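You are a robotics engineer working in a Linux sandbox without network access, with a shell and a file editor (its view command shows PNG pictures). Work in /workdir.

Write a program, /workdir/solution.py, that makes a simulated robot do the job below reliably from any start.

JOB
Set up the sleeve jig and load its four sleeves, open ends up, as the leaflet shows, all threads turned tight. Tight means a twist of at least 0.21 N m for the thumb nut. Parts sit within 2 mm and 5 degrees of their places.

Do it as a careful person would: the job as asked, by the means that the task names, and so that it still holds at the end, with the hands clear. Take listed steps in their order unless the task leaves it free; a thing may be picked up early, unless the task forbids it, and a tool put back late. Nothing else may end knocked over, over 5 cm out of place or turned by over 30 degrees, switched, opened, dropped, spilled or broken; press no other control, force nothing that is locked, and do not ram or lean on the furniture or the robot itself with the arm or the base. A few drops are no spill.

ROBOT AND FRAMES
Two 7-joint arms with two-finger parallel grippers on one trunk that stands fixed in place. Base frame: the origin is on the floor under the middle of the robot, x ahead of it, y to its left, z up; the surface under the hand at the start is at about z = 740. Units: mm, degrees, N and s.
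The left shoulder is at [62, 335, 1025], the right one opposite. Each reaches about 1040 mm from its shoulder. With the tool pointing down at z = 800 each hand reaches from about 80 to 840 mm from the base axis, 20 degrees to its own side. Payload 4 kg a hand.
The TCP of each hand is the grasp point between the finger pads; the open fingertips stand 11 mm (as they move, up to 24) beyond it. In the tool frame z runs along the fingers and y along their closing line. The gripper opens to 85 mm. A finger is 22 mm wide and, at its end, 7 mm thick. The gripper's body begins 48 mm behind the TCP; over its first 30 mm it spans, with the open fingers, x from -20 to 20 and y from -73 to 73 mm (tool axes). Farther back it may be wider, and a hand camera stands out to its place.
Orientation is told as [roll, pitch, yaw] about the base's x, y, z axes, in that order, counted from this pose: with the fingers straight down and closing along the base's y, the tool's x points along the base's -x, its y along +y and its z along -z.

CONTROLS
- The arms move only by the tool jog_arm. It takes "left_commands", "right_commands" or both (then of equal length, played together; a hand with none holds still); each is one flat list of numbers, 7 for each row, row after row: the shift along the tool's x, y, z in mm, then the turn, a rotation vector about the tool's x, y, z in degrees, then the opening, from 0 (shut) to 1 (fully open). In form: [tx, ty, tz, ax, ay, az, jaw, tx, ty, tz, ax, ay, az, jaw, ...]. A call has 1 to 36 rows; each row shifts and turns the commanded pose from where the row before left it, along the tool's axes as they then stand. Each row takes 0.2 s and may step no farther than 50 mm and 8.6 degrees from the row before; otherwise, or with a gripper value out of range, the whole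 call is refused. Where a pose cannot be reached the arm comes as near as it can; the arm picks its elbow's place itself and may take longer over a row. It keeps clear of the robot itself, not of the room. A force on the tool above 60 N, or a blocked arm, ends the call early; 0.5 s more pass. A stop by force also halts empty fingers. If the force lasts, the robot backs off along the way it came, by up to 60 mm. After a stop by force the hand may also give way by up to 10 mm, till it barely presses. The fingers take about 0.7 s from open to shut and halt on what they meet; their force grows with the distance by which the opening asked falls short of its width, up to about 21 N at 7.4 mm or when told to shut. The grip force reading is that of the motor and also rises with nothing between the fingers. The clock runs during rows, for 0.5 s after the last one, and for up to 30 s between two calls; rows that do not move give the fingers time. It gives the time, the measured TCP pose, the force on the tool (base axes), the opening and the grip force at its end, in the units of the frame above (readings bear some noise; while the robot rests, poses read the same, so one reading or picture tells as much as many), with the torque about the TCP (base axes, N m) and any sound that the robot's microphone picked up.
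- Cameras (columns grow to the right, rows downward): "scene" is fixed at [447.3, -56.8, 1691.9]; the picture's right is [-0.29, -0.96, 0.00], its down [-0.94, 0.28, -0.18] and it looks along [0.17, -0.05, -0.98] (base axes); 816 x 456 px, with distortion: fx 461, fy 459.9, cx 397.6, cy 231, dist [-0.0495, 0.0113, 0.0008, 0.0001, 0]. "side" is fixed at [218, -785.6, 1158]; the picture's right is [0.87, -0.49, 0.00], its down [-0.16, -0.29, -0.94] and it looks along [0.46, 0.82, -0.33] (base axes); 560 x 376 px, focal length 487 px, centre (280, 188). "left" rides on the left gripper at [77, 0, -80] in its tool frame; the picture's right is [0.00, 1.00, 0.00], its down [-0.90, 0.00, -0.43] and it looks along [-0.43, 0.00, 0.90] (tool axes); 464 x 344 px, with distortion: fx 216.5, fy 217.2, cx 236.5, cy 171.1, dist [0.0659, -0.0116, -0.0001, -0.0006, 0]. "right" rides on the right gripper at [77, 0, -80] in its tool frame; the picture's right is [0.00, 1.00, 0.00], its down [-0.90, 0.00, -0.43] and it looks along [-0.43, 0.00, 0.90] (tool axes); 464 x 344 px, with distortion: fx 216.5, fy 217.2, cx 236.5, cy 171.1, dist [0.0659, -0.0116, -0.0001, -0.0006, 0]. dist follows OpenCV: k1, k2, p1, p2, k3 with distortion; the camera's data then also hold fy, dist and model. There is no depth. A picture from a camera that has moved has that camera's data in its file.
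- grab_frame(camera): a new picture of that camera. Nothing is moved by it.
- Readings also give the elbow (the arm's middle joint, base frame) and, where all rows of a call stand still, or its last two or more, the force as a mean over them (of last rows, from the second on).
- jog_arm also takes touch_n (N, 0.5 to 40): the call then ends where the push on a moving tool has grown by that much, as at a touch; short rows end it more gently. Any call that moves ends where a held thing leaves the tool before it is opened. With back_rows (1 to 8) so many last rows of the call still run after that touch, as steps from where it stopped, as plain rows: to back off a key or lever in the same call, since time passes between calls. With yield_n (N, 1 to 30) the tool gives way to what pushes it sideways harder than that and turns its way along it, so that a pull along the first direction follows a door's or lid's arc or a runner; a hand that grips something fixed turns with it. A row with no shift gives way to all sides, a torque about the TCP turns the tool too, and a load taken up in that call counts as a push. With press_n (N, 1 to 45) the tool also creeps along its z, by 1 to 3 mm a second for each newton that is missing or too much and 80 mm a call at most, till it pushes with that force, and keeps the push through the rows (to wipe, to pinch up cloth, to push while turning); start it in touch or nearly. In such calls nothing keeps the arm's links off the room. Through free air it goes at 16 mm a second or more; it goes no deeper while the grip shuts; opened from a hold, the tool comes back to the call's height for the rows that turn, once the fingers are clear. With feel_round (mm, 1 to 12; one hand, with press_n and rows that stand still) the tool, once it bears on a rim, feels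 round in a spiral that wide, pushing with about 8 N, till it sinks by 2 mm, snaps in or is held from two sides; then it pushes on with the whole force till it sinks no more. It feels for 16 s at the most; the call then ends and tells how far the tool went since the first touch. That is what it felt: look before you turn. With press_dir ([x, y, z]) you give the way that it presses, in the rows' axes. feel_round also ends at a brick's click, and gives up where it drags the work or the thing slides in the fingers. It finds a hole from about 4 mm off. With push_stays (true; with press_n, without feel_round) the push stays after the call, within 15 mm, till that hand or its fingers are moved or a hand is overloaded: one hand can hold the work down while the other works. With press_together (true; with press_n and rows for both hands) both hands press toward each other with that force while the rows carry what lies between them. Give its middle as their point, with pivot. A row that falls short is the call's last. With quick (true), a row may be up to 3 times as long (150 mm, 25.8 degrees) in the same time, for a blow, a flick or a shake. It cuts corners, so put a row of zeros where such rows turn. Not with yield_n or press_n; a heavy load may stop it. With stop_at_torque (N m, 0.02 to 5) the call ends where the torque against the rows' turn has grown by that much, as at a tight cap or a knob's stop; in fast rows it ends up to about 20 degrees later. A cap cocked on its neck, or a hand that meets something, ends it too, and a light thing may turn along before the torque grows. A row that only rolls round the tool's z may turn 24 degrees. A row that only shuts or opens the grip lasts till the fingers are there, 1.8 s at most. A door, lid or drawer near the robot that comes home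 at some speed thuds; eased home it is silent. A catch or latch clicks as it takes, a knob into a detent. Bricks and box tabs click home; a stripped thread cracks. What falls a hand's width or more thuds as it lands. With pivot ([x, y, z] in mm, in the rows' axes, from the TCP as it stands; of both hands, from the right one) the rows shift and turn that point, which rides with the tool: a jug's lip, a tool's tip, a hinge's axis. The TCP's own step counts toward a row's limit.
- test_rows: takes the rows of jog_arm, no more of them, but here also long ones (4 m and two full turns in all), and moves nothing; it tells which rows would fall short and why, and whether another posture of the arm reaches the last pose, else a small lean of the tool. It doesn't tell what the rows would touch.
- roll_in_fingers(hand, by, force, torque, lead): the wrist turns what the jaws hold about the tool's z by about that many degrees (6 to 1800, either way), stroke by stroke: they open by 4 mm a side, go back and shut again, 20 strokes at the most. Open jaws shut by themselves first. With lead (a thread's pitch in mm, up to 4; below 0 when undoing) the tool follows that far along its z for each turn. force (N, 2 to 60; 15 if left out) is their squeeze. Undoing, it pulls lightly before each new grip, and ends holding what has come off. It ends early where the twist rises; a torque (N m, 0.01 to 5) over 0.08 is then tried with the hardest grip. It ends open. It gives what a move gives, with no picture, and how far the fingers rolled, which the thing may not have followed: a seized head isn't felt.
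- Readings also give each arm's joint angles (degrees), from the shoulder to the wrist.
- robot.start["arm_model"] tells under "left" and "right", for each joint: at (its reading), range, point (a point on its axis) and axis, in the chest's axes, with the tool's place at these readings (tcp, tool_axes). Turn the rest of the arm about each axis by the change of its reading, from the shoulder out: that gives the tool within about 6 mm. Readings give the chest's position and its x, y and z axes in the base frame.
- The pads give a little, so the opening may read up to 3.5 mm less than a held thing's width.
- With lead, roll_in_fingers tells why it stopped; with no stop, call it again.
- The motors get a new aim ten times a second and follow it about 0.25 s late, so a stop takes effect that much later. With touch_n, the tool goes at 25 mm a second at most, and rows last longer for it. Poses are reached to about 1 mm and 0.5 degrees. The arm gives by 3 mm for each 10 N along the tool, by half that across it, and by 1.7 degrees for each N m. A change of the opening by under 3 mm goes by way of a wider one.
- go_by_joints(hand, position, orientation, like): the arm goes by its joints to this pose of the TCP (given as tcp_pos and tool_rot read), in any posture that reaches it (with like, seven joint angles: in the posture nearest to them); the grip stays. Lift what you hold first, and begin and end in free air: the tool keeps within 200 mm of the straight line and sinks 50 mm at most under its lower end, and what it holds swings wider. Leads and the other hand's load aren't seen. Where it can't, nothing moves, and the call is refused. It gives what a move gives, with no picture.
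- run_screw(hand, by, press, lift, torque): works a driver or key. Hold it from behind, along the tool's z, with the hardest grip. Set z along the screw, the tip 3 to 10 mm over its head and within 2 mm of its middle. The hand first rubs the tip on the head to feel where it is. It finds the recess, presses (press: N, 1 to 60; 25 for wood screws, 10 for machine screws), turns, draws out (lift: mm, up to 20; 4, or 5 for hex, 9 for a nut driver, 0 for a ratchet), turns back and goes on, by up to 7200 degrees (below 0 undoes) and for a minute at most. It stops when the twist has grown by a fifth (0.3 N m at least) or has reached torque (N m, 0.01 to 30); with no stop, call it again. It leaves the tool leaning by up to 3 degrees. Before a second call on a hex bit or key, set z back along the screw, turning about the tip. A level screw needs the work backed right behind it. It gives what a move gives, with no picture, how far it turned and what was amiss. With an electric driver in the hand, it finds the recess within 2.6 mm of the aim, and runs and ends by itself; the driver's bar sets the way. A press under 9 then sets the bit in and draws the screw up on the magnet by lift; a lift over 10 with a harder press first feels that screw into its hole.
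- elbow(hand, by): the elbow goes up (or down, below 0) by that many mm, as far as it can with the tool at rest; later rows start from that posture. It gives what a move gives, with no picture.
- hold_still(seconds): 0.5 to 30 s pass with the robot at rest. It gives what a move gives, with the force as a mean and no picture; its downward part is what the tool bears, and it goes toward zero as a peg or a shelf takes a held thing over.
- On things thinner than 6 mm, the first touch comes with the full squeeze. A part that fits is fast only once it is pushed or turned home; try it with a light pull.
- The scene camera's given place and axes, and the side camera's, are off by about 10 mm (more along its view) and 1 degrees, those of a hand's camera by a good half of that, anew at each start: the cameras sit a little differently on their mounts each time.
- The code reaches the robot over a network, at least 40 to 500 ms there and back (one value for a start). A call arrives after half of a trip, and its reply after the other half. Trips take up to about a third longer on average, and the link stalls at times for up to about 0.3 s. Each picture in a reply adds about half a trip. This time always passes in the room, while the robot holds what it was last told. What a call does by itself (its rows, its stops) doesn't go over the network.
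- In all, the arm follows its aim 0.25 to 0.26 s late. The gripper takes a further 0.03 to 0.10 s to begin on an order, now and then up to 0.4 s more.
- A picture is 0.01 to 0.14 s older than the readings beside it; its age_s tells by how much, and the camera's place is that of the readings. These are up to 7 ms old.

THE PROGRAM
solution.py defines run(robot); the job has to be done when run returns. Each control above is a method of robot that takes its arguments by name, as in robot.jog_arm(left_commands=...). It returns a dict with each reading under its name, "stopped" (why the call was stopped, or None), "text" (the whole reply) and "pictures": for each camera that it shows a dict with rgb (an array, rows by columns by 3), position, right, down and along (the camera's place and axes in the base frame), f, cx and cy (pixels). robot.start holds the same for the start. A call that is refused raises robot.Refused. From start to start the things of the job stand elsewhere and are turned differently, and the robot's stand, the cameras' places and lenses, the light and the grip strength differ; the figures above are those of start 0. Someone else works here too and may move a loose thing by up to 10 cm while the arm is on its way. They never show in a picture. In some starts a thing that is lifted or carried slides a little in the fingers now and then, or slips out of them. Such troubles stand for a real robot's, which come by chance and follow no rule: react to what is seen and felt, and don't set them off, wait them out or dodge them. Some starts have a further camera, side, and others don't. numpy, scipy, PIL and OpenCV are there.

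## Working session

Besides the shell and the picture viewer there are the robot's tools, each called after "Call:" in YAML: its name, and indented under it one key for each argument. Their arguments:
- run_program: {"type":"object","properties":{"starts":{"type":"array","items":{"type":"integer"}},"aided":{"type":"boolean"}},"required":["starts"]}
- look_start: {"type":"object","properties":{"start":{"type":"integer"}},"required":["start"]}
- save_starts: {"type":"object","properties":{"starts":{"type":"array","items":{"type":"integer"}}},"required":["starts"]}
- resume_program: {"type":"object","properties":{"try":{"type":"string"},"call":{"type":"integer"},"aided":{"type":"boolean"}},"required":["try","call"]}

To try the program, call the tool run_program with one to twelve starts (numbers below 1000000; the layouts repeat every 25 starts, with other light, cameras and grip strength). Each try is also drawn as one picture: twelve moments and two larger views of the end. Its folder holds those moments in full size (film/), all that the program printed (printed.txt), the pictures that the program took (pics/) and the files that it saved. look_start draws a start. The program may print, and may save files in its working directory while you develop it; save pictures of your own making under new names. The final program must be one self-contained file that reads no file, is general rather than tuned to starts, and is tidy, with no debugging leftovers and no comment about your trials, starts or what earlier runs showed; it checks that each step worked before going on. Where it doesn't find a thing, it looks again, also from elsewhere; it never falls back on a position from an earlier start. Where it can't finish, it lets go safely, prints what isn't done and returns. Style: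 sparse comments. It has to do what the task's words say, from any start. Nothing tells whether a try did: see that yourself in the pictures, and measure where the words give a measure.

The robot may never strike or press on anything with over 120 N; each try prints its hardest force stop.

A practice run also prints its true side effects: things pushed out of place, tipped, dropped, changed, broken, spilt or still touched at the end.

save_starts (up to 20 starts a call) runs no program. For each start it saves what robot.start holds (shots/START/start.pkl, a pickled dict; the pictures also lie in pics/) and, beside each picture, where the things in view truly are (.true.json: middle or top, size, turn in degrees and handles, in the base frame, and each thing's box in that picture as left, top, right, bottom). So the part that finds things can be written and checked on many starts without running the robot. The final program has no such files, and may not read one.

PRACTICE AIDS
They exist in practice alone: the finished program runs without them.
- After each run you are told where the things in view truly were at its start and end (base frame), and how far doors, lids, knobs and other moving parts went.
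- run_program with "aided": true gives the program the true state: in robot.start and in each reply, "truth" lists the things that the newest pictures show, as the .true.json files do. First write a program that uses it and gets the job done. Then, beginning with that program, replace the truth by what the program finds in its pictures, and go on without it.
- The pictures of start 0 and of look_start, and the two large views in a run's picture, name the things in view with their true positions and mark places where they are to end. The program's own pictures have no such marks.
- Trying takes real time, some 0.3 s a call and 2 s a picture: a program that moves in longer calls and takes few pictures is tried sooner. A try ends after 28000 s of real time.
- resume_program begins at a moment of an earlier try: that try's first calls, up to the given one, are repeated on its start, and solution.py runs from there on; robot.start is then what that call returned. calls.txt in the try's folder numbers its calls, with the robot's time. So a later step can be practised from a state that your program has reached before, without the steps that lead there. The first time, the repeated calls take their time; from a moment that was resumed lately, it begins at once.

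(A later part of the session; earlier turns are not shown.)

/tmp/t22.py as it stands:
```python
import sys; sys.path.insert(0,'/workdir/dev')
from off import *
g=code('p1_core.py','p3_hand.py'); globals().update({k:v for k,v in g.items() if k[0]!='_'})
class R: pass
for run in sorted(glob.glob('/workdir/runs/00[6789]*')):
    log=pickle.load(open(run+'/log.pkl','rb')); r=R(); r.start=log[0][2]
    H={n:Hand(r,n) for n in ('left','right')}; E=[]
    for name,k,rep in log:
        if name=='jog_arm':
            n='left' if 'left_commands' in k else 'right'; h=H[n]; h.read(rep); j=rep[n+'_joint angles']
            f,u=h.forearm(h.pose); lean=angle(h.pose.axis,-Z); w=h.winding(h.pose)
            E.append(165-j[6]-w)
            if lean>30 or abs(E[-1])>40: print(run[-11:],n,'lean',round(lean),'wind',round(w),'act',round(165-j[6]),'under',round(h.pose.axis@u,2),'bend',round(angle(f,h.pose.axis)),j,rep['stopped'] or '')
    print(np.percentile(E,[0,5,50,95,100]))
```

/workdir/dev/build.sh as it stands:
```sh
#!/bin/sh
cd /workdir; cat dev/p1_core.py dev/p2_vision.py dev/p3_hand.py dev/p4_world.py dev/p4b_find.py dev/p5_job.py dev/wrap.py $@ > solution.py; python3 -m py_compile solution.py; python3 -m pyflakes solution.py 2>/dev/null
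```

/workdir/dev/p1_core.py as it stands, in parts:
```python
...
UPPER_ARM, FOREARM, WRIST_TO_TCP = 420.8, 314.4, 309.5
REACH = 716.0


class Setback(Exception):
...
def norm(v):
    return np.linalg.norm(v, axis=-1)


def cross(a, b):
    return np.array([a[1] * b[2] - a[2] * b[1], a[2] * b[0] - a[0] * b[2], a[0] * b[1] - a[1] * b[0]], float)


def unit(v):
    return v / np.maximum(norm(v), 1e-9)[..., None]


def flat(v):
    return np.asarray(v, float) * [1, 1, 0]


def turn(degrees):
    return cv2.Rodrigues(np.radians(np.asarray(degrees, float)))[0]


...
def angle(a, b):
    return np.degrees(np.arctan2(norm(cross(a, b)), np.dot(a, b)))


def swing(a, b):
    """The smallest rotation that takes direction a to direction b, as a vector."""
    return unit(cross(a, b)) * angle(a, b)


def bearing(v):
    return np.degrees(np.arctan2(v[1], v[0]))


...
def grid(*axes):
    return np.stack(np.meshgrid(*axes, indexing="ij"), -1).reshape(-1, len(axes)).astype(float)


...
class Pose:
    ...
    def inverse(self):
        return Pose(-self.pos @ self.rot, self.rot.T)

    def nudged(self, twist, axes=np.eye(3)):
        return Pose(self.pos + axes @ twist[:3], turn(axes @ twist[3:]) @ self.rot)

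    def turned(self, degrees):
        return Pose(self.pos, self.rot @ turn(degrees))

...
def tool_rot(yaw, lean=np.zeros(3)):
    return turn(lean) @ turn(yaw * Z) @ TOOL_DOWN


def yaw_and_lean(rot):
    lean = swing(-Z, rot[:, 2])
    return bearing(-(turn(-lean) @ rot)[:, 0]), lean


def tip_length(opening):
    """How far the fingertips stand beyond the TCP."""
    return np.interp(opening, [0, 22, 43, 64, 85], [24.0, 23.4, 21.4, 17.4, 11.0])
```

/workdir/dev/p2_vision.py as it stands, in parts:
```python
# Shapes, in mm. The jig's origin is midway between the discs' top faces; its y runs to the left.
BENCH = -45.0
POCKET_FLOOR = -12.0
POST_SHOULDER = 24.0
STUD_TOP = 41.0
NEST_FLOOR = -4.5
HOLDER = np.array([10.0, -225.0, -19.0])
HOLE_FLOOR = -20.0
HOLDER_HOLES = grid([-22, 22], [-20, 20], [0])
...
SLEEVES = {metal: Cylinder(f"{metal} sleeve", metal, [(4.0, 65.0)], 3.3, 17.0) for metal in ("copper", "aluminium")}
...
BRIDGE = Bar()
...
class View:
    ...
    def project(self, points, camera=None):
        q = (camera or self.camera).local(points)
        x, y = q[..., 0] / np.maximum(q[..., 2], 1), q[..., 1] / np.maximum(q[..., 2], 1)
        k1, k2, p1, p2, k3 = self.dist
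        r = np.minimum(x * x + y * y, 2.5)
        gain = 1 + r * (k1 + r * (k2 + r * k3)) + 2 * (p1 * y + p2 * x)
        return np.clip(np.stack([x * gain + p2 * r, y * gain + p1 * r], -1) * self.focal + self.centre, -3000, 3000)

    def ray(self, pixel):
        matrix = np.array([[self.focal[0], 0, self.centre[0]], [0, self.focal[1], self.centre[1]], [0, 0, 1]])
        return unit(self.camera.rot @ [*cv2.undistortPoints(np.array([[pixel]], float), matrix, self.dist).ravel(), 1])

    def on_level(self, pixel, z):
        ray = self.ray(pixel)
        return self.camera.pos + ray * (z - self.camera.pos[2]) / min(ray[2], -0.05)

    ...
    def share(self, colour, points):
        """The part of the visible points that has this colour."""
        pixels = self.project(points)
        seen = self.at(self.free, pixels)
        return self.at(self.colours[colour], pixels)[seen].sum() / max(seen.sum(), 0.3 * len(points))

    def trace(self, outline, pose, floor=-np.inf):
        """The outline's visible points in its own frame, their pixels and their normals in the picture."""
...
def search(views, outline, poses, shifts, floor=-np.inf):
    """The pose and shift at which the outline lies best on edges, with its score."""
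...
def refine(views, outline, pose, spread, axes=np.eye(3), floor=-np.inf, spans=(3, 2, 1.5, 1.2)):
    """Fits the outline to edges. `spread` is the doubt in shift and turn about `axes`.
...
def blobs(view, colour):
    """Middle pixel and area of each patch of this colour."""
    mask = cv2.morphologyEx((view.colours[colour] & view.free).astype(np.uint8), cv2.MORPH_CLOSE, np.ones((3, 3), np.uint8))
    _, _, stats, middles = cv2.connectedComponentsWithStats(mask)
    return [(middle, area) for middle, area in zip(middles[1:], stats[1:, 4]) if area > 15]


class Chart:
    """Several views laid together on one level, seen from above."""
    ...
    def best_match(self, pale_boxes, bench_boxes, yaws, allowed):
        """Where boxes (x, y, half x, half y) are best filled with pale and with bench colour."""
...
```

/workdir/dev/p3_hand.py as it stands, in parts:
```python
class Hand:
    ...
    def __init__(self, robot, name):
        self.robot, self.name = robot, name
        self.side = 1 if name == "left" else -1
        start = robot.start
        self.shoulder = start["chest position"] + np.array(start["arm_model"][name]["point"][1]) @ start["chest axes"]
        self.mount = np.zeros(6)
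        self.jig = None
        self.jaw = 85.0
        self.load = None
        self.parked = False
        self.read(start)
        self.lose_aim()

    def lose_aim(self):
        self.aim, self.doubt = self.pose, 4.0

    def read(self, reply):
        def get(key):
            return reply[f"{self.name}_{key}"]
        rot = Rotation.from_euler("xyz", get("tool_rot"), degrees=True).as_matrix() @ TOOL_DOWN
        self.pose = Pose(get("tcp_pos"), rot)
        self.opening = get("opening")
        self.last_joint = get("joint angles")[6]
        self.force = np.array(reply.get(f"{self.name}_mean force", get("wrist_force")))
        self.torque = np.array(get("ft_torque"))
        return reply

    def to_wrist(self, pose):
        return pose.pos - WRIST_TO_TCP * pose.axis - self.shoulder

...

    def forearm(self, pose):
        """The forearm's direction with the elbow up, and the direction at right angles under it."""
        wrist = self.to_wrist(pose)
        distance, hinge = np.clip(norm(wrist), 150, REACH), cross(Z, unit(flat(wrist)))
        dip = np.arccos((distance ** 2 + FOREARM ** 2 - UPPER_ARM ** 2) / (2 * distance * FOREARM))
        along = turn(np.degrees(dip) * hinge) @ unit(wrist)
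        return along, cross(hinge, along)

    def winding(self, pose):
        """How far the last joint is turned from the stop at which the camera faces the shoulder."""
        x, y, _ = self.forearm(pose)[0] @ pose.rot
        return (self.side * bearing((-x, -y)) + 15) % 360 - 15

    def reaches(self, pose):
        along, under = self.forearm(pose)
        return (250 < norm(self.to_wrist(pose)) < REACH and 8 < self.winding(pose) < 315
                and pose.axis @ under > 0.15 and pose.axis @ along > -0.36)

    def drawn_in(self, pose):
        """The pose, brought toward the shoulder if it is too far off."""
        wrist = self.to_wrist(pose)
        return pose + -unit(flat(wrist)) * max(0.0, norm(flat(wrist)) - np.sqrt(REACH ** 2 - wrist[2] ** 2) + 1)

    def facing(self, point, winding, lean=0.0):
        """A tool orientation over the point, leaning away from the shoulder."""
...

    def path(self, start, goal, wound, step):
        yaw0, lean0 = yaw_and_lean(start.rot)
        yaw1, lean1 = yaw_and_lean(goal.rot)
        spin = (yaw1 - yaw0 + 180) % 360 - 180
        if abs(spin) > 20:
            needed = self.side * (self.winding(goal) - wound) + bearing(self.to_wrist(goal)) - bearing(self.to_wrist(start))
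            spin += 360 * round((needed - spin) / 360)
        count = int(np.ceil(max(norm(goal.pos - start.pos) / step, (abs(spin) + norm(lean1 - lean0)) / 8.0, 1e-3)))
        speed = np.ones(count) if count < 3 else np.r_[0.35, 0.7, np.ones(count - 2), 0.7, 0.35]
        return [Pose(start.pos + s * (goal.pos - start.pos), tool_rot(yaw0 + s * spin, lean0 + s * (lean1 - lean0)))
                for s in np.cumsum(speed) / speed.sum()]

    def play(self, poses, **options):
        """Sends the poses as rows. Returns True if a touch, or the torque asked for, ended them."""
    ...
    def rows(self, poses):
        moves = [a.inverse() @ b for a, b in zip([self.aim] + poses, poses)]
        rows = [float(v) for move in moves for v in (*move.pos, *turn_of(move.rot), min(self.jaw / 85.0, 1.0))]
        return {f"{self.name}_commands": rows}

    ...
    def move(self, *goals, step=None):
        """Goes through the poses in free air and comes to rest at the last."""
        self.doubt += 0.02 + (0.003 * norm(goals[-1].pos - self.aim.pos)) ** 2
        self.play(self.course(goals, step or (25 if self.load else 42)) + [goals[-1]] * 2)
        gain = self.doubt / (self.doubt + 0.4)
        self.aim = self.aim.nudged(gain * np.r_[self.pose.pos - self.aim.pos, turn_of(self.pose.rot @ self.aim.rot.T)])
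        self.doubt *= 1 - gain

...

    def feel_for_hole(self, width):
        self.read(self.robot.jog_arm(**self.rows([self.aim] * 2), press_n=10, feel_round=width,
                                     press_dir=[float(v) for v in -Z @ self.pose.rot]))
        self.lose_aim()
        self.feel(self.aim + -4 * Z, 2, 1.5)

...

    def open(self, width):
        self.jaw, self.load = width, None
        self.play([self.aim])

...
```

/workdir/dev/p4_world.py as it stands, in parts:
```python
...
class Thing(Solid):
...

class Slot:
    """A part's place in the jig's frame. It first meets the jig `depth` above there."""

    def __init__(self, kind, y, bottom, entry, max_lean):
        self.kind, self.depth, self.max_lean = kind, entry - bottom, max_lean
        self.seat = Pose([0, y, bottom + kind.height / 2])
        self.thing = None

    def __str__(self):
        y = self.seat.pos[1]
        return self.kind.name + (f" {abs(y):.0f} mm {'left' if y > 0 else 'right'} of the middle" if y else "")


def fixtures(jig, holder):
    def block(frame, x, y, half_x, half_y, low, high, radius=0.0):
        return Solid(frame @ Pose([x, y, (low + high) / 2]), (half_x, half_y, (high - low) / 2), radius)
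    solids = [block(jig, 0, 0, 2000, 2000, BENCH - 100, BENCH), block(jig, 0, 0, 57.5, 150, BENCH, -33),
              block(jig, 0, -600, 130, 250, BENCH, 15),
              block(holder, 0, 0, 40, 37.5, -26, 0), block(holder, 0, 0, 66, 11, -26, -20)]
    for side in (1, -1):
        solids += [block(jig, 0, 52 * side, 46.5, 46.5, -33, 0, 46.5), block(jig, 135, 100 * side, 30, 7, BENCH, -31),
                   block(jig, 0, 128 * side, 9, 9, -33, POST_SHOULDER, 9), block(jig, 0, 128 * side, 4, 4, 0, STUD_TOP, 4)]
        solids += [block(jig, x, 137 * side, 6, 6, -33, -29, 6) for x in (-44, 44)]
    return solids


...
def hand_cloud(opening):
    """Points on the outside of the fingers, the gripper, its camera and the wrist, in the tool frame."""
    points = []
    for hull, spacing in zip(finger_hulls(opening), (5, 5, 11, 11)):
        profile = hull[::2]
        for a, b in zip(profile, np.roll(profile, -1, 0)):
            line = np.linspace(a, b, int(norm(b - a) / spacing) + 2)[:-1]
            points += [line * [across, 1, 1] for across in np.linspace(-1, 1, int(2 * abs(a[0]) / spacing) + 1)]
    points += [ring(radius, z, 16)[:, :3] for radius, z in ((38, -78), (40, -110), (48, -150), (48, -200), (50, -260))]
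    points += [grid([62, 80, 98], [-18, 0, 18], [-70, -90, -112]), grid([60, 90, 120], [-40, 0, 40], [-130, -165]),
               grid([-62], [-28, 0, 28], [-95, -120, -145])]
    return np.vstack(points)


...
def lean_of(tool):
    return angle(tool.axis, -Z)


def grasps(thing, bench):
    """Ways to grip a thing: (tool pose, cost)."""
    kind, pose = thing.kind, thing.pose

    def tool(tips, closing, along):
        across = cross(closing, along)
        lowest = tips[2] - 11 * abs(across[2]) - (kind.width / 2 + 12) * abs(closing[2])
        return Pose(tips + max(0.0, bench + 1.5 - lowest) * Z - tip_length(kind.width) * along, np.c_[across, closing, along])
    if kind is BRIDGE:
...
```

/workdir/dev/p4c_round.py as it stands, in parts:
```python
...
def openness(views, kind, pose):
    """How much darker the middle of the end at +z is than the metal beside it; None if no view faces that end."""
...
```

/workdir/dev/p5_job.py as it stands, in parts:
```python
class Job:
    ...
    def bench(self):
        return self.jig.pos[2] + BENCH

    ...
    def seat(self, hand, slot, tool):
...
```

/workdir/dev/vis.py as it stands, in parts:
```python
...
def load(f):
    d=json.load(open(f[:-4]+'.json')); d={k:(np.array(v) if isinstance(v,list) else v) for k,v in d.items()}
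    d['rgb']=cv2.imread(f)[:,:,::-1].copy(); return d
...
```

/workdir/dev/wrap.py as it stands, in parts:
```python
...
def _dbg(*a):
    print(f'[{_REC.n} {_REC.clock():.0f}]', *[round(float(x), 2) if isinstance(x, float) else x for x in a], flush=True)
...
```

```bash
cd /workdir; sed -i 's/00\[6789\]/00[789]/' /tmp/t22.py; python3 /tmp/t22.py | cut -c1-200
```

```text
/007_start1 right lean 35 wind 289 act 144 under -0.17 bend 10 [38.5, 18.8, 32.9, 138.7, 48.5, -15.4, 21.5] 
/007_start1 right lean 35 wind 200 act 114 under -0.17 bend 10 [-31.6, 29.6, -58.0, 136.4, 113.2, 28.0, 51.3] 
/007_start1 left lean 35 wind 111 act 116 under 0.21 bend 12 [41.7, 38.9, -9.3, 94.6, 24.1, 12.6, 49.0] 
[-145.2   -89.42    1.59   30.96   32.35]
007_start10 right lean 35 wind 289 act 142 under -0.15 bend 9 [38.8, 19.4, 26.7, 136.4, 46.5, -13.4, 23.3] 
007_start10 right lean 35 wind 200 act 116 under -0.16 bend 9 [-21.2, 27.6, -50.4, 134.5, 115.2, 23.7, 49.3] 
007_start10 left lean 35 wind 107 act 144 under 0.15 bend 9 [31.3, 36.8, -20.4, 101.4, 55.1, 13.5, 20.7] 
[-147.45  -87.01    3.75   32.46   36.8 ]
007_start14 right lean 35 wind 112 act 116 under 0.09 bend 5 [23.9, 31.9, -4.8, 108.2, 23.0, 5.7, 48.5] 
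007_start14 right lean 35 wind 22 act 71 under 0.08 bend 5 [11.3, 34.0, -22.9, 108.1, 71.7, 12.5, 93.7] 
007_start14 left lean 35 wind 108 act 159 under 0.12 bend 7 [10.1, 37.5, -30.0, 104.1, 71.8, 17.6, 6.2] 
[-20.42 -15.36   5.58  49.37  50.4 ]
/007_start8 right lean 35 wind 277 act 116 under -0.01 bend 1 [14.4, 26.9, -0.3, 119.0, 21.1, -0.8, 49.5] 
/007_start8 right lean 35 wind 191 act 74 under -0.01 bend 0 [15.7, 26.8, 1.4, 118.7, 69.4, -1.1, 91.1] 
/007_start8 left lean 35 wind 110 act 125 under 0.29 bend 17 [28.7, 44.1, -18.9, 85.8, 37.9, 19.7, 39.6] 
[-161.12 -119.32   -0.74   15.57   15.83]
/008_start0 right lean 35 wind 292 act 149 under -0.07 bend 4 [27.0, 22.9, 12.9, 126.8, 53.4, -7.1, 16.1] 
/008_start0 right lean 35 wind 201 act 102 under -0.06 bend 3 [-16.2, 30.5, -44.7, 125.1, 103.5, 21.3, 62.8] 
/008_start0 left lean 35 wind 110 act 116 under 0.22 bend 12 [36.1, 38.8, -9.6, 94.4, 24.0, 13.1, 49.3] 
/008_start0 right lean 1 wind 14 act 329 under 0.82 bend 55 [28.8, 49.3, 47.4, 83.2, -38.4, 63.8, -164.4] 
/008_start0 right lean 1 wind 14 act 332 under 0.89 bend 63 [29.5, 45.4, 49.6, 79.5, -35.1, 70.5, -166.9] 
/008_start0 right lean 0 wind 10 act 330 under 0.91 bend 65 [18.2, 51.1, 48.4, 71.7, -37.7, 73.4, -165.0] 
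/008_start0 right lean 0 wind 10 act 329 under 0.88 bend 61 [18.1, 53.0, 47.3, 73.8, -39.1, 69.8, -163.9] 
/008_start0 right lean 0 wind 10 act 328 under 0.84 bend 57 [17.7, 55.4, 46.0, 75.5, -40.8, 66.0, -162.7] 
/008_start0 right lean 0 wind 10 act 328 under 0.84 bend 57 [17.8, 55.4, 46.0, 75.5, -40.8, 66.0, -162.7] 
/008_start0 right lean 0 wind 10 act 329 under 0.89 bend 62 [18.1, 52.6, 47.4, 73.2, -38.7, 70.5, -164.3] 
/008_start0 right lean 1 wind 23 act 340 under 0.95 bend 72 [48.3, 55.3, 61.0, 65.7, -46.7, 83.3, -174.5] 
/008_start0 right lean 1 wind 23 act 339 under 0.94 bend 70 [48.7, 55.8, 60.6, 67.1, -47.1, 81.7, -174.0] 
/008_start0 right lean 1 wind 23 act 339 under 0.94 bend 70 [48.5, 55.9, 60.6, 66.6, -47.1, 82.0, -174.3] 
/008_start0 right lean 1 wind 22 act 337 under 0.9 bend 65 [48.5, 58.5, 58.7, 69.6, -48.8, 77.2, -172.3] stopped in row 18 (right hand): the force on the tool changed by as much as was asked; the comm
/008_start0 right lean 1 wind 22 act 337 under 0.9 bend 64 [48.5, 58.5, 58.6, 69.7, -48.8, 77.2, -172.4] 
/008_start0 right lean 1 wind 22 act 340 under 0.95 bend 72 [48.0, 54.8, 59.9, 65.6, -45.8, 83.0, -174.7] 
[-142.66  -12.01    3.03  316.35  319.67]
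/008_start1 right lean 35 wind 288 act 141 under -0.18 bend 10 [39.0, 18.2, 32.7, 139.6, 46.2, -15.2, 23.7] 
/008_start1 right lean 35 wind 201 act 115 under -0.18 bend 10 [-32.1, 29.1, -58.6, 137.4, 114.2, 27.9, 50.1] 
/008_start1 left lean 35 wind 111 act 124 under 0.21 bend 12 [39.6, 39.3, -12.9, 94.4, 33.3, 14.0, 40.9] 
[-146.76  -37.89  -15.25   20.13   28.97]
009_start22 right lean 35 wind 101 act 136 under 0.02 bend 1 [22.4, 24.7, -3.8, 119.3, 41.9, 1.4, 29.3] 
009_start22 right lean 35 wind 26 act 89 under 0.02 bend 1 [-4.8, 31.6, -41.8, 118.3, 90.6, 20.3, 76.4] 
009_start22 left lean 35 wind 108 act 154 under 0.1 bend 5 [23.2, 33.9, -18.3, 107.1, 63.4, 10.4, 10.9] 
009_start22 right lean 40 wind 269 act 129 under -0.21 bend 12 [63.6, 30.6, 32.1, 125.1, 49.9, -20.0, 35.6] 
009_start22 right lean 40 wind 269 act 129 under -0.21 bend 12 [63.6, 30.5, 32.0, 125.1, 50.0, -20.0, 35.6] 
009_start22 right lean 40 wind 269 act 129 under -0.21 bend 12 [63.6, 30.6, 32.0, 125.1, 50.0, -20.0, 35.6] 
009_start22 right lean 50 wind 270 act 191 under -0.6 bend 37 [6.7, 56.0, -65.8, 132.9, 139.4, 57.3, -26.2] 
009_start22 right lean 50 wind 270 act 191 under -0.6 bend 37 [6.7, 56.0, -65.8, 132.9, 139.4, 57.3, -26.2] 
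009_start22 right lean 50 wind 270 act 191 under -0.6 bend 37 [6.7, 56.0, -65.8, 132.9, 139.4, 57.3, -26.2] 
009_start22 right lean 0 wind 23 act 69 under 0.66 bend 41 [-26.0, 63.1, -86.8, 110.3, 65.4, 78.3, 96.0] 
009_start22 right lean 0 wind 24 act 68 under 0.69 bend 43 [-23.1, 64.2, -86.1, 106.4, 65.7, 79.4, 96.5] 
009_start22 right lean 0 wind 22 act 66 under 0.69 bend 43 [-23.0, 64.5, -86.3, 106.4, 66.0, 79.6, 98.7] 
009_start22 right lean 0 wind 71 act 127 under 0.9 bend 64 [-74.4, 58.1, -119.5, 113.9, 48.7, 99.8, 37.9] 
[-139.98  -20.73   12.42   36.61   62.68]
/009_start4 right lean 35 wind 292 act 147 under -0.14 bend 8 [29.0, 23.1, 23.9, 131.4, 51.5, -13.2, 17.6] 
/009_start4 right lean 35 wind 201 act 110 under -0.15 bend 8 [-27.3, 33.0, -51.4, 129.9, 112.3, 26.8, 54.5] 
/009_start4 left lean 35 wind 111 act 119 under 0.28 bend 16 [37.3, 42.8, -13.1, 86.9, 28.7, 17.6, 46.3] 
/009_start4 right lean 46 wind 269 act 202 under -0.61 bend 38 [-21.0, 45.3, -63.9, 145.0, 136.5, 56.3, -37.4] 
/009_start4 right lean 46 wind 268 act 199 under -0.48 bend 29 [-25.5, 38.0, -67.6, 143.0, 130.8, 47.9, -33.9] 
/009_start4 right lean 44 wind 266 act 184 under -0.56 bend 35 [-23.1, 63.8, -86.3, 145.0, 122.0, 78.6, -19.5] 
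/009_start4 right lean 44 wind 263 act 180 under -0.43 bend 26 [-26.6, 58.8, -91.7, 142.8, 115.1, 74.5, -15.5] 
/009_start4 right lean 20 wind 91 act 136 under 0.44 bend 26 [-17.4, 59.6, -81.9, 104.0, 79.7, 65.5, 28.8] 
/009_start4 right lean 20 wind 91 act 136 under 0.44 bend 26 [-17.4, 59.6, -81.9, 104.0, 79.7, 65.5, 28.8] 
/009_start4 right lean 20 wind 91 act 136 under 0.44 bend 26 [-17.4, 59.6, -81.9, 104.0, 79.7, 65.5, 28.8] 
/009_start4 right lean 0 wind 28 act 69 under 0.92 bend 67 [-38.9, 57.3, -104.5, 96.4, 55.7, 98.6, 95.7] 
/009_start4 right lean 0 wind 71 act 114 under 0.9 bend 64 [-81.9, 46.8, -110.7, 113.7, 43.0, 87.6, 51.1] 
/009_start4 right lean 0 wind 22 act 64 under 0.73 bend 47 [-10.0, 68.9, -88.5, 99.2, 69.3, 85.2, 100.6] 
/009_start4 right lean 0 wind 22 act 70 under 0.67 bend 42 [-55.2, 68.9, -91.9, 108.3, 69.5, 84.9, 94.6] 
/009_start4 right lean 0 wind 30 act 77 under 0.68 bend 43 [-40.3, 69.6, -92.3, 107.1, 69.8, 86.3, 87.6] 
/009_start4 right lean 0 wind 22 act 70 under 0.68 bend 43 [-39.7, 70.2, -93.0, 107.3, 70.2, 86.9, 94.6] 
/009_start4 right lean 0 wind 22 act 66 under 0.75 bend 49 [-36.8, 71.0, -94.5, 99.7, 70.4, 91.0, 98.8] 
/009_start4 right lean 0 wind 23 act 66 under 0.75 bend 49 [-36.8, 70.9, -94.4, 99.7, 70.4, 91.0, 98.6] 
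[-144.44  -56.29   13.95   45.08   47.97]
```

```bash
cd /workdir; python3 - <<'E'
h=open('dev/p3_hand.py').read()
a=h.index('    def forearm(self'); b=h.index('    def drawn_in')
h=h[:a]+'''    def winding(self, pose):
        """How far the last joint is turned from the stop at which the camera faces the shoulder."""
        return (self.side * (yaw_and_lean(pose.rot)[0] - bearing(self.to_wrist(pose))) + 15) % 360 - 15

    def reaches(self, pose):
        wrist = self.to_wrist(pose)
        distance, hinge = norm(wrist), cross(Z, unit(flat(wrist)))
        if not 250 < distance < REACH:
            return False
        dip = np.arccos((distance ** 2 + FOREARM ** 2 - UPPER_ARM ** 2) / (2 * distance * FOREARM))
        forearm = turn(np.degrees(dip) * hinge) @ unit(wrist)
        margin = 40 * abs(pose.axis @ hinge)
        return (pose.axis @ cross(hinge, forearm) > 0.05 and angle(pose.axis, forearm) < 111
                and 8 + margin < self.winding(pose) < 315 - margin)

'''+h[b:]
h=h.replace('''        self.mount = np.zeros(6)
        self.jig = None
''','''        self.mount = np.zeros(6)
        self.jig = None
''')
h=h.replace('''        self.read(start)
        self.lose_aim()
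''','''        self.read(start)
        self.lose_aim()
        camera = start["pictures"][name]
        self.eye, self.gaze = self.pose.local(camera["position"]), np.array(camera["along"]) @ self.pose.rot
''')
h=h.replace('''        self.force = np.array(reply.get(f"{self.name}_mean force", get("wrist_force")))
        self.torque = np.array(get("ft_torque"))
''','''        self.force = np.array(reply.get(f"{self.name}_mean force", get("wrist_force")))
        self.torque = np.array(get("ft_torque"))
''')
h=h.replace('''    def path(self''','''    def peering(self, point, direction, distance):
        """The pose in which the camera looks at the point from that direction."""
        away = unit(flat(direction))
        rot = tool_rot(bearing(-away), (angle(direction, Z) - angle(self.gaze, Z)) * cross(Z, away))
        return Pose(point + distance * direction - rot @ self.eye, rot)

    def path(self''')
a=h.index('    def feel_for_hole'); b=h.index('    def open(')
h=h[:a]+'''    def press(self, poses, force, **options):
        """Goes through the poses while pushing downward, then eases off."""
        down = [float(v) for v in -Z @ self.pose.rot]
        self.read(self.robot.jog_arm(**self.rows(poses), press_n=force, press_dir=down, **options))
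        self.lose_aim()

    def feel_for_hole(self, width):
        self.press([self.aim] * 2, 10, feel_round=width)

    def wiggle(self, degrees):
        swings = degrees * np.sin(np.linspace(0, 2 * np.pi, 25))
        self.press([self.aim.nudged(np.r_[0, 0, 0, 0, 0, yaw]) for yaw in swings], 5)

    def screw(self, lead, torque):
        """Turns a nut down for as long as one call allows, and unwinds the wrist. Returns the angle."""
        self.load = None
        reply = self.read(self.robot.roll_in_fingers(hand=self.name, by=1800, lead=lead, torque=torque))
        self.jaw = self.opening
        self.lose_aim()
        unwind = self.side * (self.last_joint - np.clip(self.last_joint, -70, 70))
        self.move(self.aim.nudged(np.r_[0, 0, 0, 0, 0, unwind]))
        return reply["fingers rolled"]

    def resists(self, torque):
        """Whether the gripped thing withstands this clockwise twist."""
        return self.play([self.aim.turned(degrees * Z) for degrees in range(2, 40, 2)], stop_at_torque=torque)

'''+h[b:]
open('dev/p3_hand.py','w').write(h)

w=open('dev/p4_world.py').read()
a=w.index('class Slot'); b=w.index('def fixtures')
w=w[:a]+'''class Slot:
    """A part's place in the jig's frame. Its foot meets the jig at `entry`; `rim` is the surface round it."""

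    def __init__(self, kind, y, bottom, entry, rim, max_lean):
        self.kind, self.depth, self.rim, self.max_lean = kind, entry - bottom, rim, max_lean
        self.seat = Pose([0, y, bottom + kind.height / 2])
        self.thing = None

    def __str__(self):
        y = self.seat.pos[1]
        return self.kind.name + (f" {abs(y):.0f} mm {'left' if y > 0 else 'right'} of the middle" if y else "")


'''+w[b:]
w=w.replace("(48, -200), (50, -260))]","(48, -200), (50, -260), (55, -320))]")
a=w.index('def grasps(')
w=w[:a]+'''def lowest(kind, pose):
    return pose(kind.surface)[:, 2].min()


def lowest_fingertip(tool, span):
    return tool(grid([-11, 11], [-span / 2 - 11, span / 2 + 11], [tip_length(span)]))[:, 2].min()


def gripping(tips, closing, along, span, floor):
    """The tool pose with its fingertips at a point, or as far above it as the floor asks."""
    tool = Pose(tips - tip_length(span) * along, np.c_[cross(closing, along), closing, along])
    return tool + max(0.0, floor - lowest_fingertip(tool, span)) * Z


def bridge_grasps(pose, floor):
    length = pose.rot[:, 1]
    across = unit(cross(length, Z))
    down = cross(length, across)
    for side, roll, pitch, shift in itertools.product((1, -1), steps(40, 4), (0, 12, -12), (0, 25, -25)):
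        rot = turn(roll * length) @ turn(pitch * across)
        askew = np.degrees(np.arcsin(min(abs(rot @ across @ pose.axis), 1)))
        if askew < 25:
            tool = gripping(pose.pos + shift * length + 10 * rot @ down, side * rot @ across, rot @ down, BRIDGE.width, floor)
            yield tool, BRIDGE.width, 0.7 * abs(roll) + 1.3 * askew + abs(pitch) + 0.8 * abs(shift)


def side_grasps(kind, pose, floor, slants=(0, 10, 20, 30, 36, 42, 48, 60, 75, 90, 105, 120, 132, 138, 150, 165, 180)):
    """Grips across a round part, with the fingers at a slant to its axis."""
    _, top, bottom = kind.sections[0]
    spine = pose(np.arange(bottom + 0.5, top)[:, None] * Z)
    level = unit(cross(Z, pose.axis)) if abs(pose.axis[2]) < 0.999 else Y
    for spin, slant in itertools.product(range(0, 360, 15), slants):
        closing = turn(spin * pose.axis) @ level
        forward = cross(closing, pose.axis)
        sine, cosine = np.sin(np.radians(slant)), np.cos(np.radians(slant))
        along = sine * forward - cosine * pose.axis
        if angle(along, -Z) > MAX_LEAN or abs(closing[2]) > 0.55:
            continue
        deep = min(kind.height - 1.5, 24 if abs(cosine) > 0.6 else kind.height / 2 + 11)
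        across = min(9 * sine, max(kind.radius - 1.5 - 11 * abs(cosine), 4 * (kind.radius < 5)))
        depths = [(kind.grip_depth, 0)] * (slant < 40) + [(deep, 5)] * (slant > 25)
        for (depth, extra), side, offset in itertools.product(depths, (1, -1), (0, 4, -4)):
            tips = pose.pos + np.copysign(1, cosine) * (kind.height / 2 - depth + 11 * sine) * pose.axis + across * forward
            tool = gripping(tips + offset * cross(closing, along), side * closing, along, kind.width, floor)
            x, _, z = tool.local(spine).T
            contact = ((np.abs(x) < 11) & (z < tip_length(kind.width))).sum()
            if contact >= 4:
                yield tool, kind.width, lean_of(tool) + extra + 4 * abs(offset) + 4 * max(0, 9 - contact) + 60 * abs(closing[2])


def end_grasps(kind, pose, floor):
    """Grips on the two ends of a lying part."""
    across = unit(cross(pose.axis, Z))
    for side, lean, offset in itertools.product((1, -1), steps(30, 15), steps(8, 4)):
        along = turn(lean * pose.axis) @ cross(pose.axis, across)
        tool = gripping(pose.pos + 9 * along + offset * across, side * pose.axis, along, kind.height, floor)
        if tool.local(pose.pos)[2] < tip_length(kind.height) - 1:
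            yield tool, kind.height, 30 + lean_of(tool) + 2 * abs(offset)


def grasps(thing):
    """Ways to grip a thing: (tool pose, width between the pads, cost)."""
    kind, pose = thing.kind, thing.pose
    floor = lowest(kind, pose) + (0.7 if kind in SLEEVES.values() else 1.5)
    if kind is BRIDGE:
        return list(bridge_grasps(pose, floor))
    return [*side_grasps(kind, pose, floor), *(end_grasps(kind, pose, floor) if abs(pose.axis[2]) < 0.3 else ())]


def held(thing, tool):
    """The thing in the tool's frame, as the pads will hold it."""
    pose = tool.inverse() @ thing.pose
    if thing.kind is BRIDGE:
        pose = pose.turned(180 * Y) if pose.axis[2] > 0 else pose
        rot = turn(swing(pose.rot[:, 1], pose.rot[:, 1] * [1, 0, 1])) @ pose.rot
    elif abs(pose.axis[1]) > 0.7:
        rot = turn(-90 * np.sign(pose.axis[1]) * X)
    else:
        axis = unit(pose.axis * [1, 0, 1])
        rot = np.c_[cross(Y, axis), Y, axis]
    return Thing(thing.kind, Pose(pose.pos * [1, 0, 1], rot))


def seatings(seat, load):
    """The tool poses that put the held part at `seat`."""
    back = load.pose.inverse()
    tools = [seat.turned(spin * Z) @ back for spin in range(0, 360, 180 if load.kind is BRIDGE else 15)]
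    return [tool for tool in tools if lean_of(tool) < MAX_LEAN]


def nearest_seating(seat, load, tool):
    if load.kind is BRIDGE:
        tools = [seat.turned(spin * Z) @ load.pose.inverse() for spin in (0, 180)]
        return max(tools, key=lambda pose: np.trace(pose.rot.T @ tool.rot))
    part = tool @ load.pose
    return Pose(seat.pos, turn(swing(part.axis, seat.axis)) @ part.rot) @ load.pose.inverse()


def resting(kind, place, tilt, yaw=0.0):
    """The pose of a part that stands (tilt 0), lies (90) or stands on its head (180) on this place."""
    return Pose(place + (kind.radius if tilt == 90 else kind.height / 2) * Z, turn(yaw * Z) @ turn(tilt * Y))


def best_rest(load):
    """The most upright tilt at which the held part can be put on the bench."""
    cloud = hand_cloud(round(load.kind.width))
    for tilt in (0, 90):
        if any(tool(cloud)[:, 2].min() > -1 for tool in seatings(resting(load.kind, np.zeros(3), tilt), load)):
            return tilt
    return 180
'''
open('dev/p4_world.py','w').write(w)
p=open('dev/p1_core.py').read()
p=p.replace('REACH = 716.0\n','REACH = 716.0\nMAX_LEAN = 56.0\n')
open('dev/p1_core.py','w').write(p)
v=open('dev/p2_vision.py').read()
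v=v.replace('''BENCH = -45.0
''','''BENCH = -45.0
PLATE_TOP = -33.0
''').replace('''STUD_TOP = 41.0
''','''BRIDGE_TOP = 34.0
STUD_TOP = 41.0
''')
open('dev/p2_vision.py','w').write(v)
w=open('dev/p4_world.py').read()
w=w.replace('BENCH, -33)','BENCH, PLATE_TOP)').replace('46.5, -33, 0','46.5, PLATE_TOP, 0').replace('9, 9, -33, POST','9, 9, PLATE_TOP, POST').replace('6, 6, -33, -29','6, 6, PLATE_TOP, -29')
open('dev/p4_world.py','w').write(w)
E
cat > dev/p4b_find.py <<'E'


def filled(views, kind, pose):
    """The part of the thing's body that shows its colour, in the view where that is largest."""
    return max(view.share(kind.colour, pose(0.8 * kind.surface)) for view in views)


def hidden(point, eye, solids):
    sight = np.linspace(point, eye, 60)
    return any(solid.distance(sight).min() < 0 for solid in solids)


def sightings(view, kind, solids):
    """Where patches of this part's colour, and of no more than its size, meet the solids; the largest first."""
    for pixel, area in sorted(blobs(view, kind.colour), key=lambda blob: -blob[1]):
        line = view.camera.pos + np.arange(40, 700, 2)[:, None] * view.ray(pixel)
        hit = (np.min([solid.distance(line + -min(kind.radius, 9) * Z) for solid in solids], 0) < 0).argmax()
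        offset = view.camera.local(line[hit])
        size = area / view.focal.prod() * offset[2] ** 3 / norm(offset)
        if hit and 0.15 < size / (kind.width * max(kind.height, 20)) < 2.6:
            yield line[hit]


def fit_near(views, kind, pose, reach):
    """Fits a part that has at most slid or rolled along the level that it is on."""
    yaws = steps(12, 3) if abs(pose.axis[2]) < 0.95 else [0]
    poses = [pose.nudged(np.r_[0, 0, 0, 0, 0, yaw]) for yaw in yaws]
    _, pose = search(views, kind.outline, poses, grid(steps(reach, 1), steps(reach, 1), [0]))
    return refine(views, kind.outline, pose, [3, 3, 0.3, 0.3, 0.3, 3 * (len(yaws) > 1)])


def fit_standing(view, kind, place, bench):
    """The score and pose of a part that stands on the bench where the view shows this place."""
    pose, support = fit_near([view], kind, Pose(view.on_level(view.project(place), bench + kind.height / 2)), 6)
    return support * filled([view], kind, pose), pose


def fit_bridge(views, guess):
    poses = [guess.nudged(np.r_[0, 0, 0, pitch, 0, yaw], guess.rot).turned(roll * Y)
             for roll in steps(45, 15) for pitch in (-5, 0, 5) for yaw in (-1, 0, 1)]
    _, pose = search(views, BRIDGE.outline, poses, grid(steps(6, 2), steps(6, 3), steps(12, 4)) @ guess.rot.T)
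    return refine(views, BRIDGE.outline, pose, [4, 4, 4, 3, 8, 2], pose.rot)


def spot_bridge(views, jig, leaflet):
    def allowed(places):
        return (leaflet.distance(places) > 12) & (jig.local(places)[..., 1] > OTHER_STATION)
    chart = Chart(views, jig.pos, jig.pos[2] + BENCH + 20)
    score, pose = chart.best_match([(0, 0, 9, 135)], [(-24, 0, 4, 135), (24, 0, 4, 135), (0, 156, 12, 5), (0, -156, 12, 5)],
                                   np.arange(-90, 90, 2), allowed)
    return pose if score > 0.25 else None


def spot_leaflet(chart, jig):
    """The middle of the leaflet's lower edge."""
    def allowed(places):
        local = jig.local(places)
        return (local[..., 0] > 70) & (np.abs(local[..., 1]) < 200)
    score, pose = chart.best_match([(8, 0, 6, 200), (50, 0, 20, 180)], [(-6, 0, 4, 200), (6, 225, 4, 10), (6, -225, 4, 10)],
                                   np.arange(-24, 25, 1.5), allowed)
    return pose if score > 0.2 else None


def fit_holder(views, jig):
    _, pose = search(views, holder_outline, [jig @ Pose(HOLDER)], grid(steps(24, 1.5), steps(24, 1.5), [0]))
    return refine(views, holder_outline, pose, [3, 3, 0.5, 0, 0, 2])


def fit_held(view, load):
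    """The held part's pose in the tool frame, allowing for a slide or a twist between the pads."""
    kind, tool = load.kind, view.tool
    pads = Pose([0, 0, 14])
    poses = [tool @ pads.turned(tilt * Y) @ pads.inverse() @ load.pose for tilt in steps(24, 3)]
    spread = np.array([2, 0.4, 2, 5, 1.5, 0.3] if kind is BRIDGE else [1, 0.4, 1.5, 0.5, 1.5, 0.5])
    best = refine([view], kind.outline, tool @ load.pose, spread, tool.rot)
    _, slid = search([view], kind.outline, poses, grid(steps(8, 1), [0], steps(12, 1)) @ tool.rot.T)
    other = refine([view], kind.outline, slid, spread, tool.rot)
    pose, support = other if other[1] > best[1] + 0.08 else best
    return tool.inverse() @ pose, support
E
cat >> dev/p4c_round.py <<'E'


def settled(views, kind, pose, levels):
    """The pose made square with the level that the part rests on, if the pictures allow that."""
    tilt = 90 * round(angle(pose.axis, Z) / 90)
    square = resting(kind, flat(pose.pos), tilt, bearing(pose.axis))
    floor = min(levels, key=lambda z: abs(square.pos[2] + z - pose.pos[2]))
    square = square + floor * Z
    if angle(square.axis, pose.axis) > 16 or norm(square.pos - pose.pos) > 5:
        return pose
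    square, support = refine(views, kind.outline, square, [3, 3, 0, 0, 0, 6])
    return square if support > 0.75 * refine(views, kind.outline, pose, np.zeros(6), spans=(1.2,))[1] else pose


def open_end_lead(views, kind, pose):
    """How much more the end at +z looks open than the other one."""
    ends = [openness(views, kind, end) for end in (pose, pose.turned(180 * X))]
    _dbg('ends', ends)
    first, second = (0.45 if end is None else end for end in ends)
    return first - second
E
sed -i 's/^HOLE_FLOOR = -20.0/HOLE_FLOOR = -20.0\nOTHER_STATION = -330.0/' dev/p2_vision.py; grep -n "surface()" dev/*.py | head
```

```text
dev/p5_job.py:37:            cloud = np.vstack([cloud, hand.load.pose(hand.load.kind.surface())])
dev/p5_job.py:132:            if view.share("bench", thing.pose(0.6 * thing.kind.surface())) > 0.75 and thing in self.loose:
dev/p5_job.py:258:                   - gaps(spot(kind.surface()), self.solids()[1:], 55.0).min())
```

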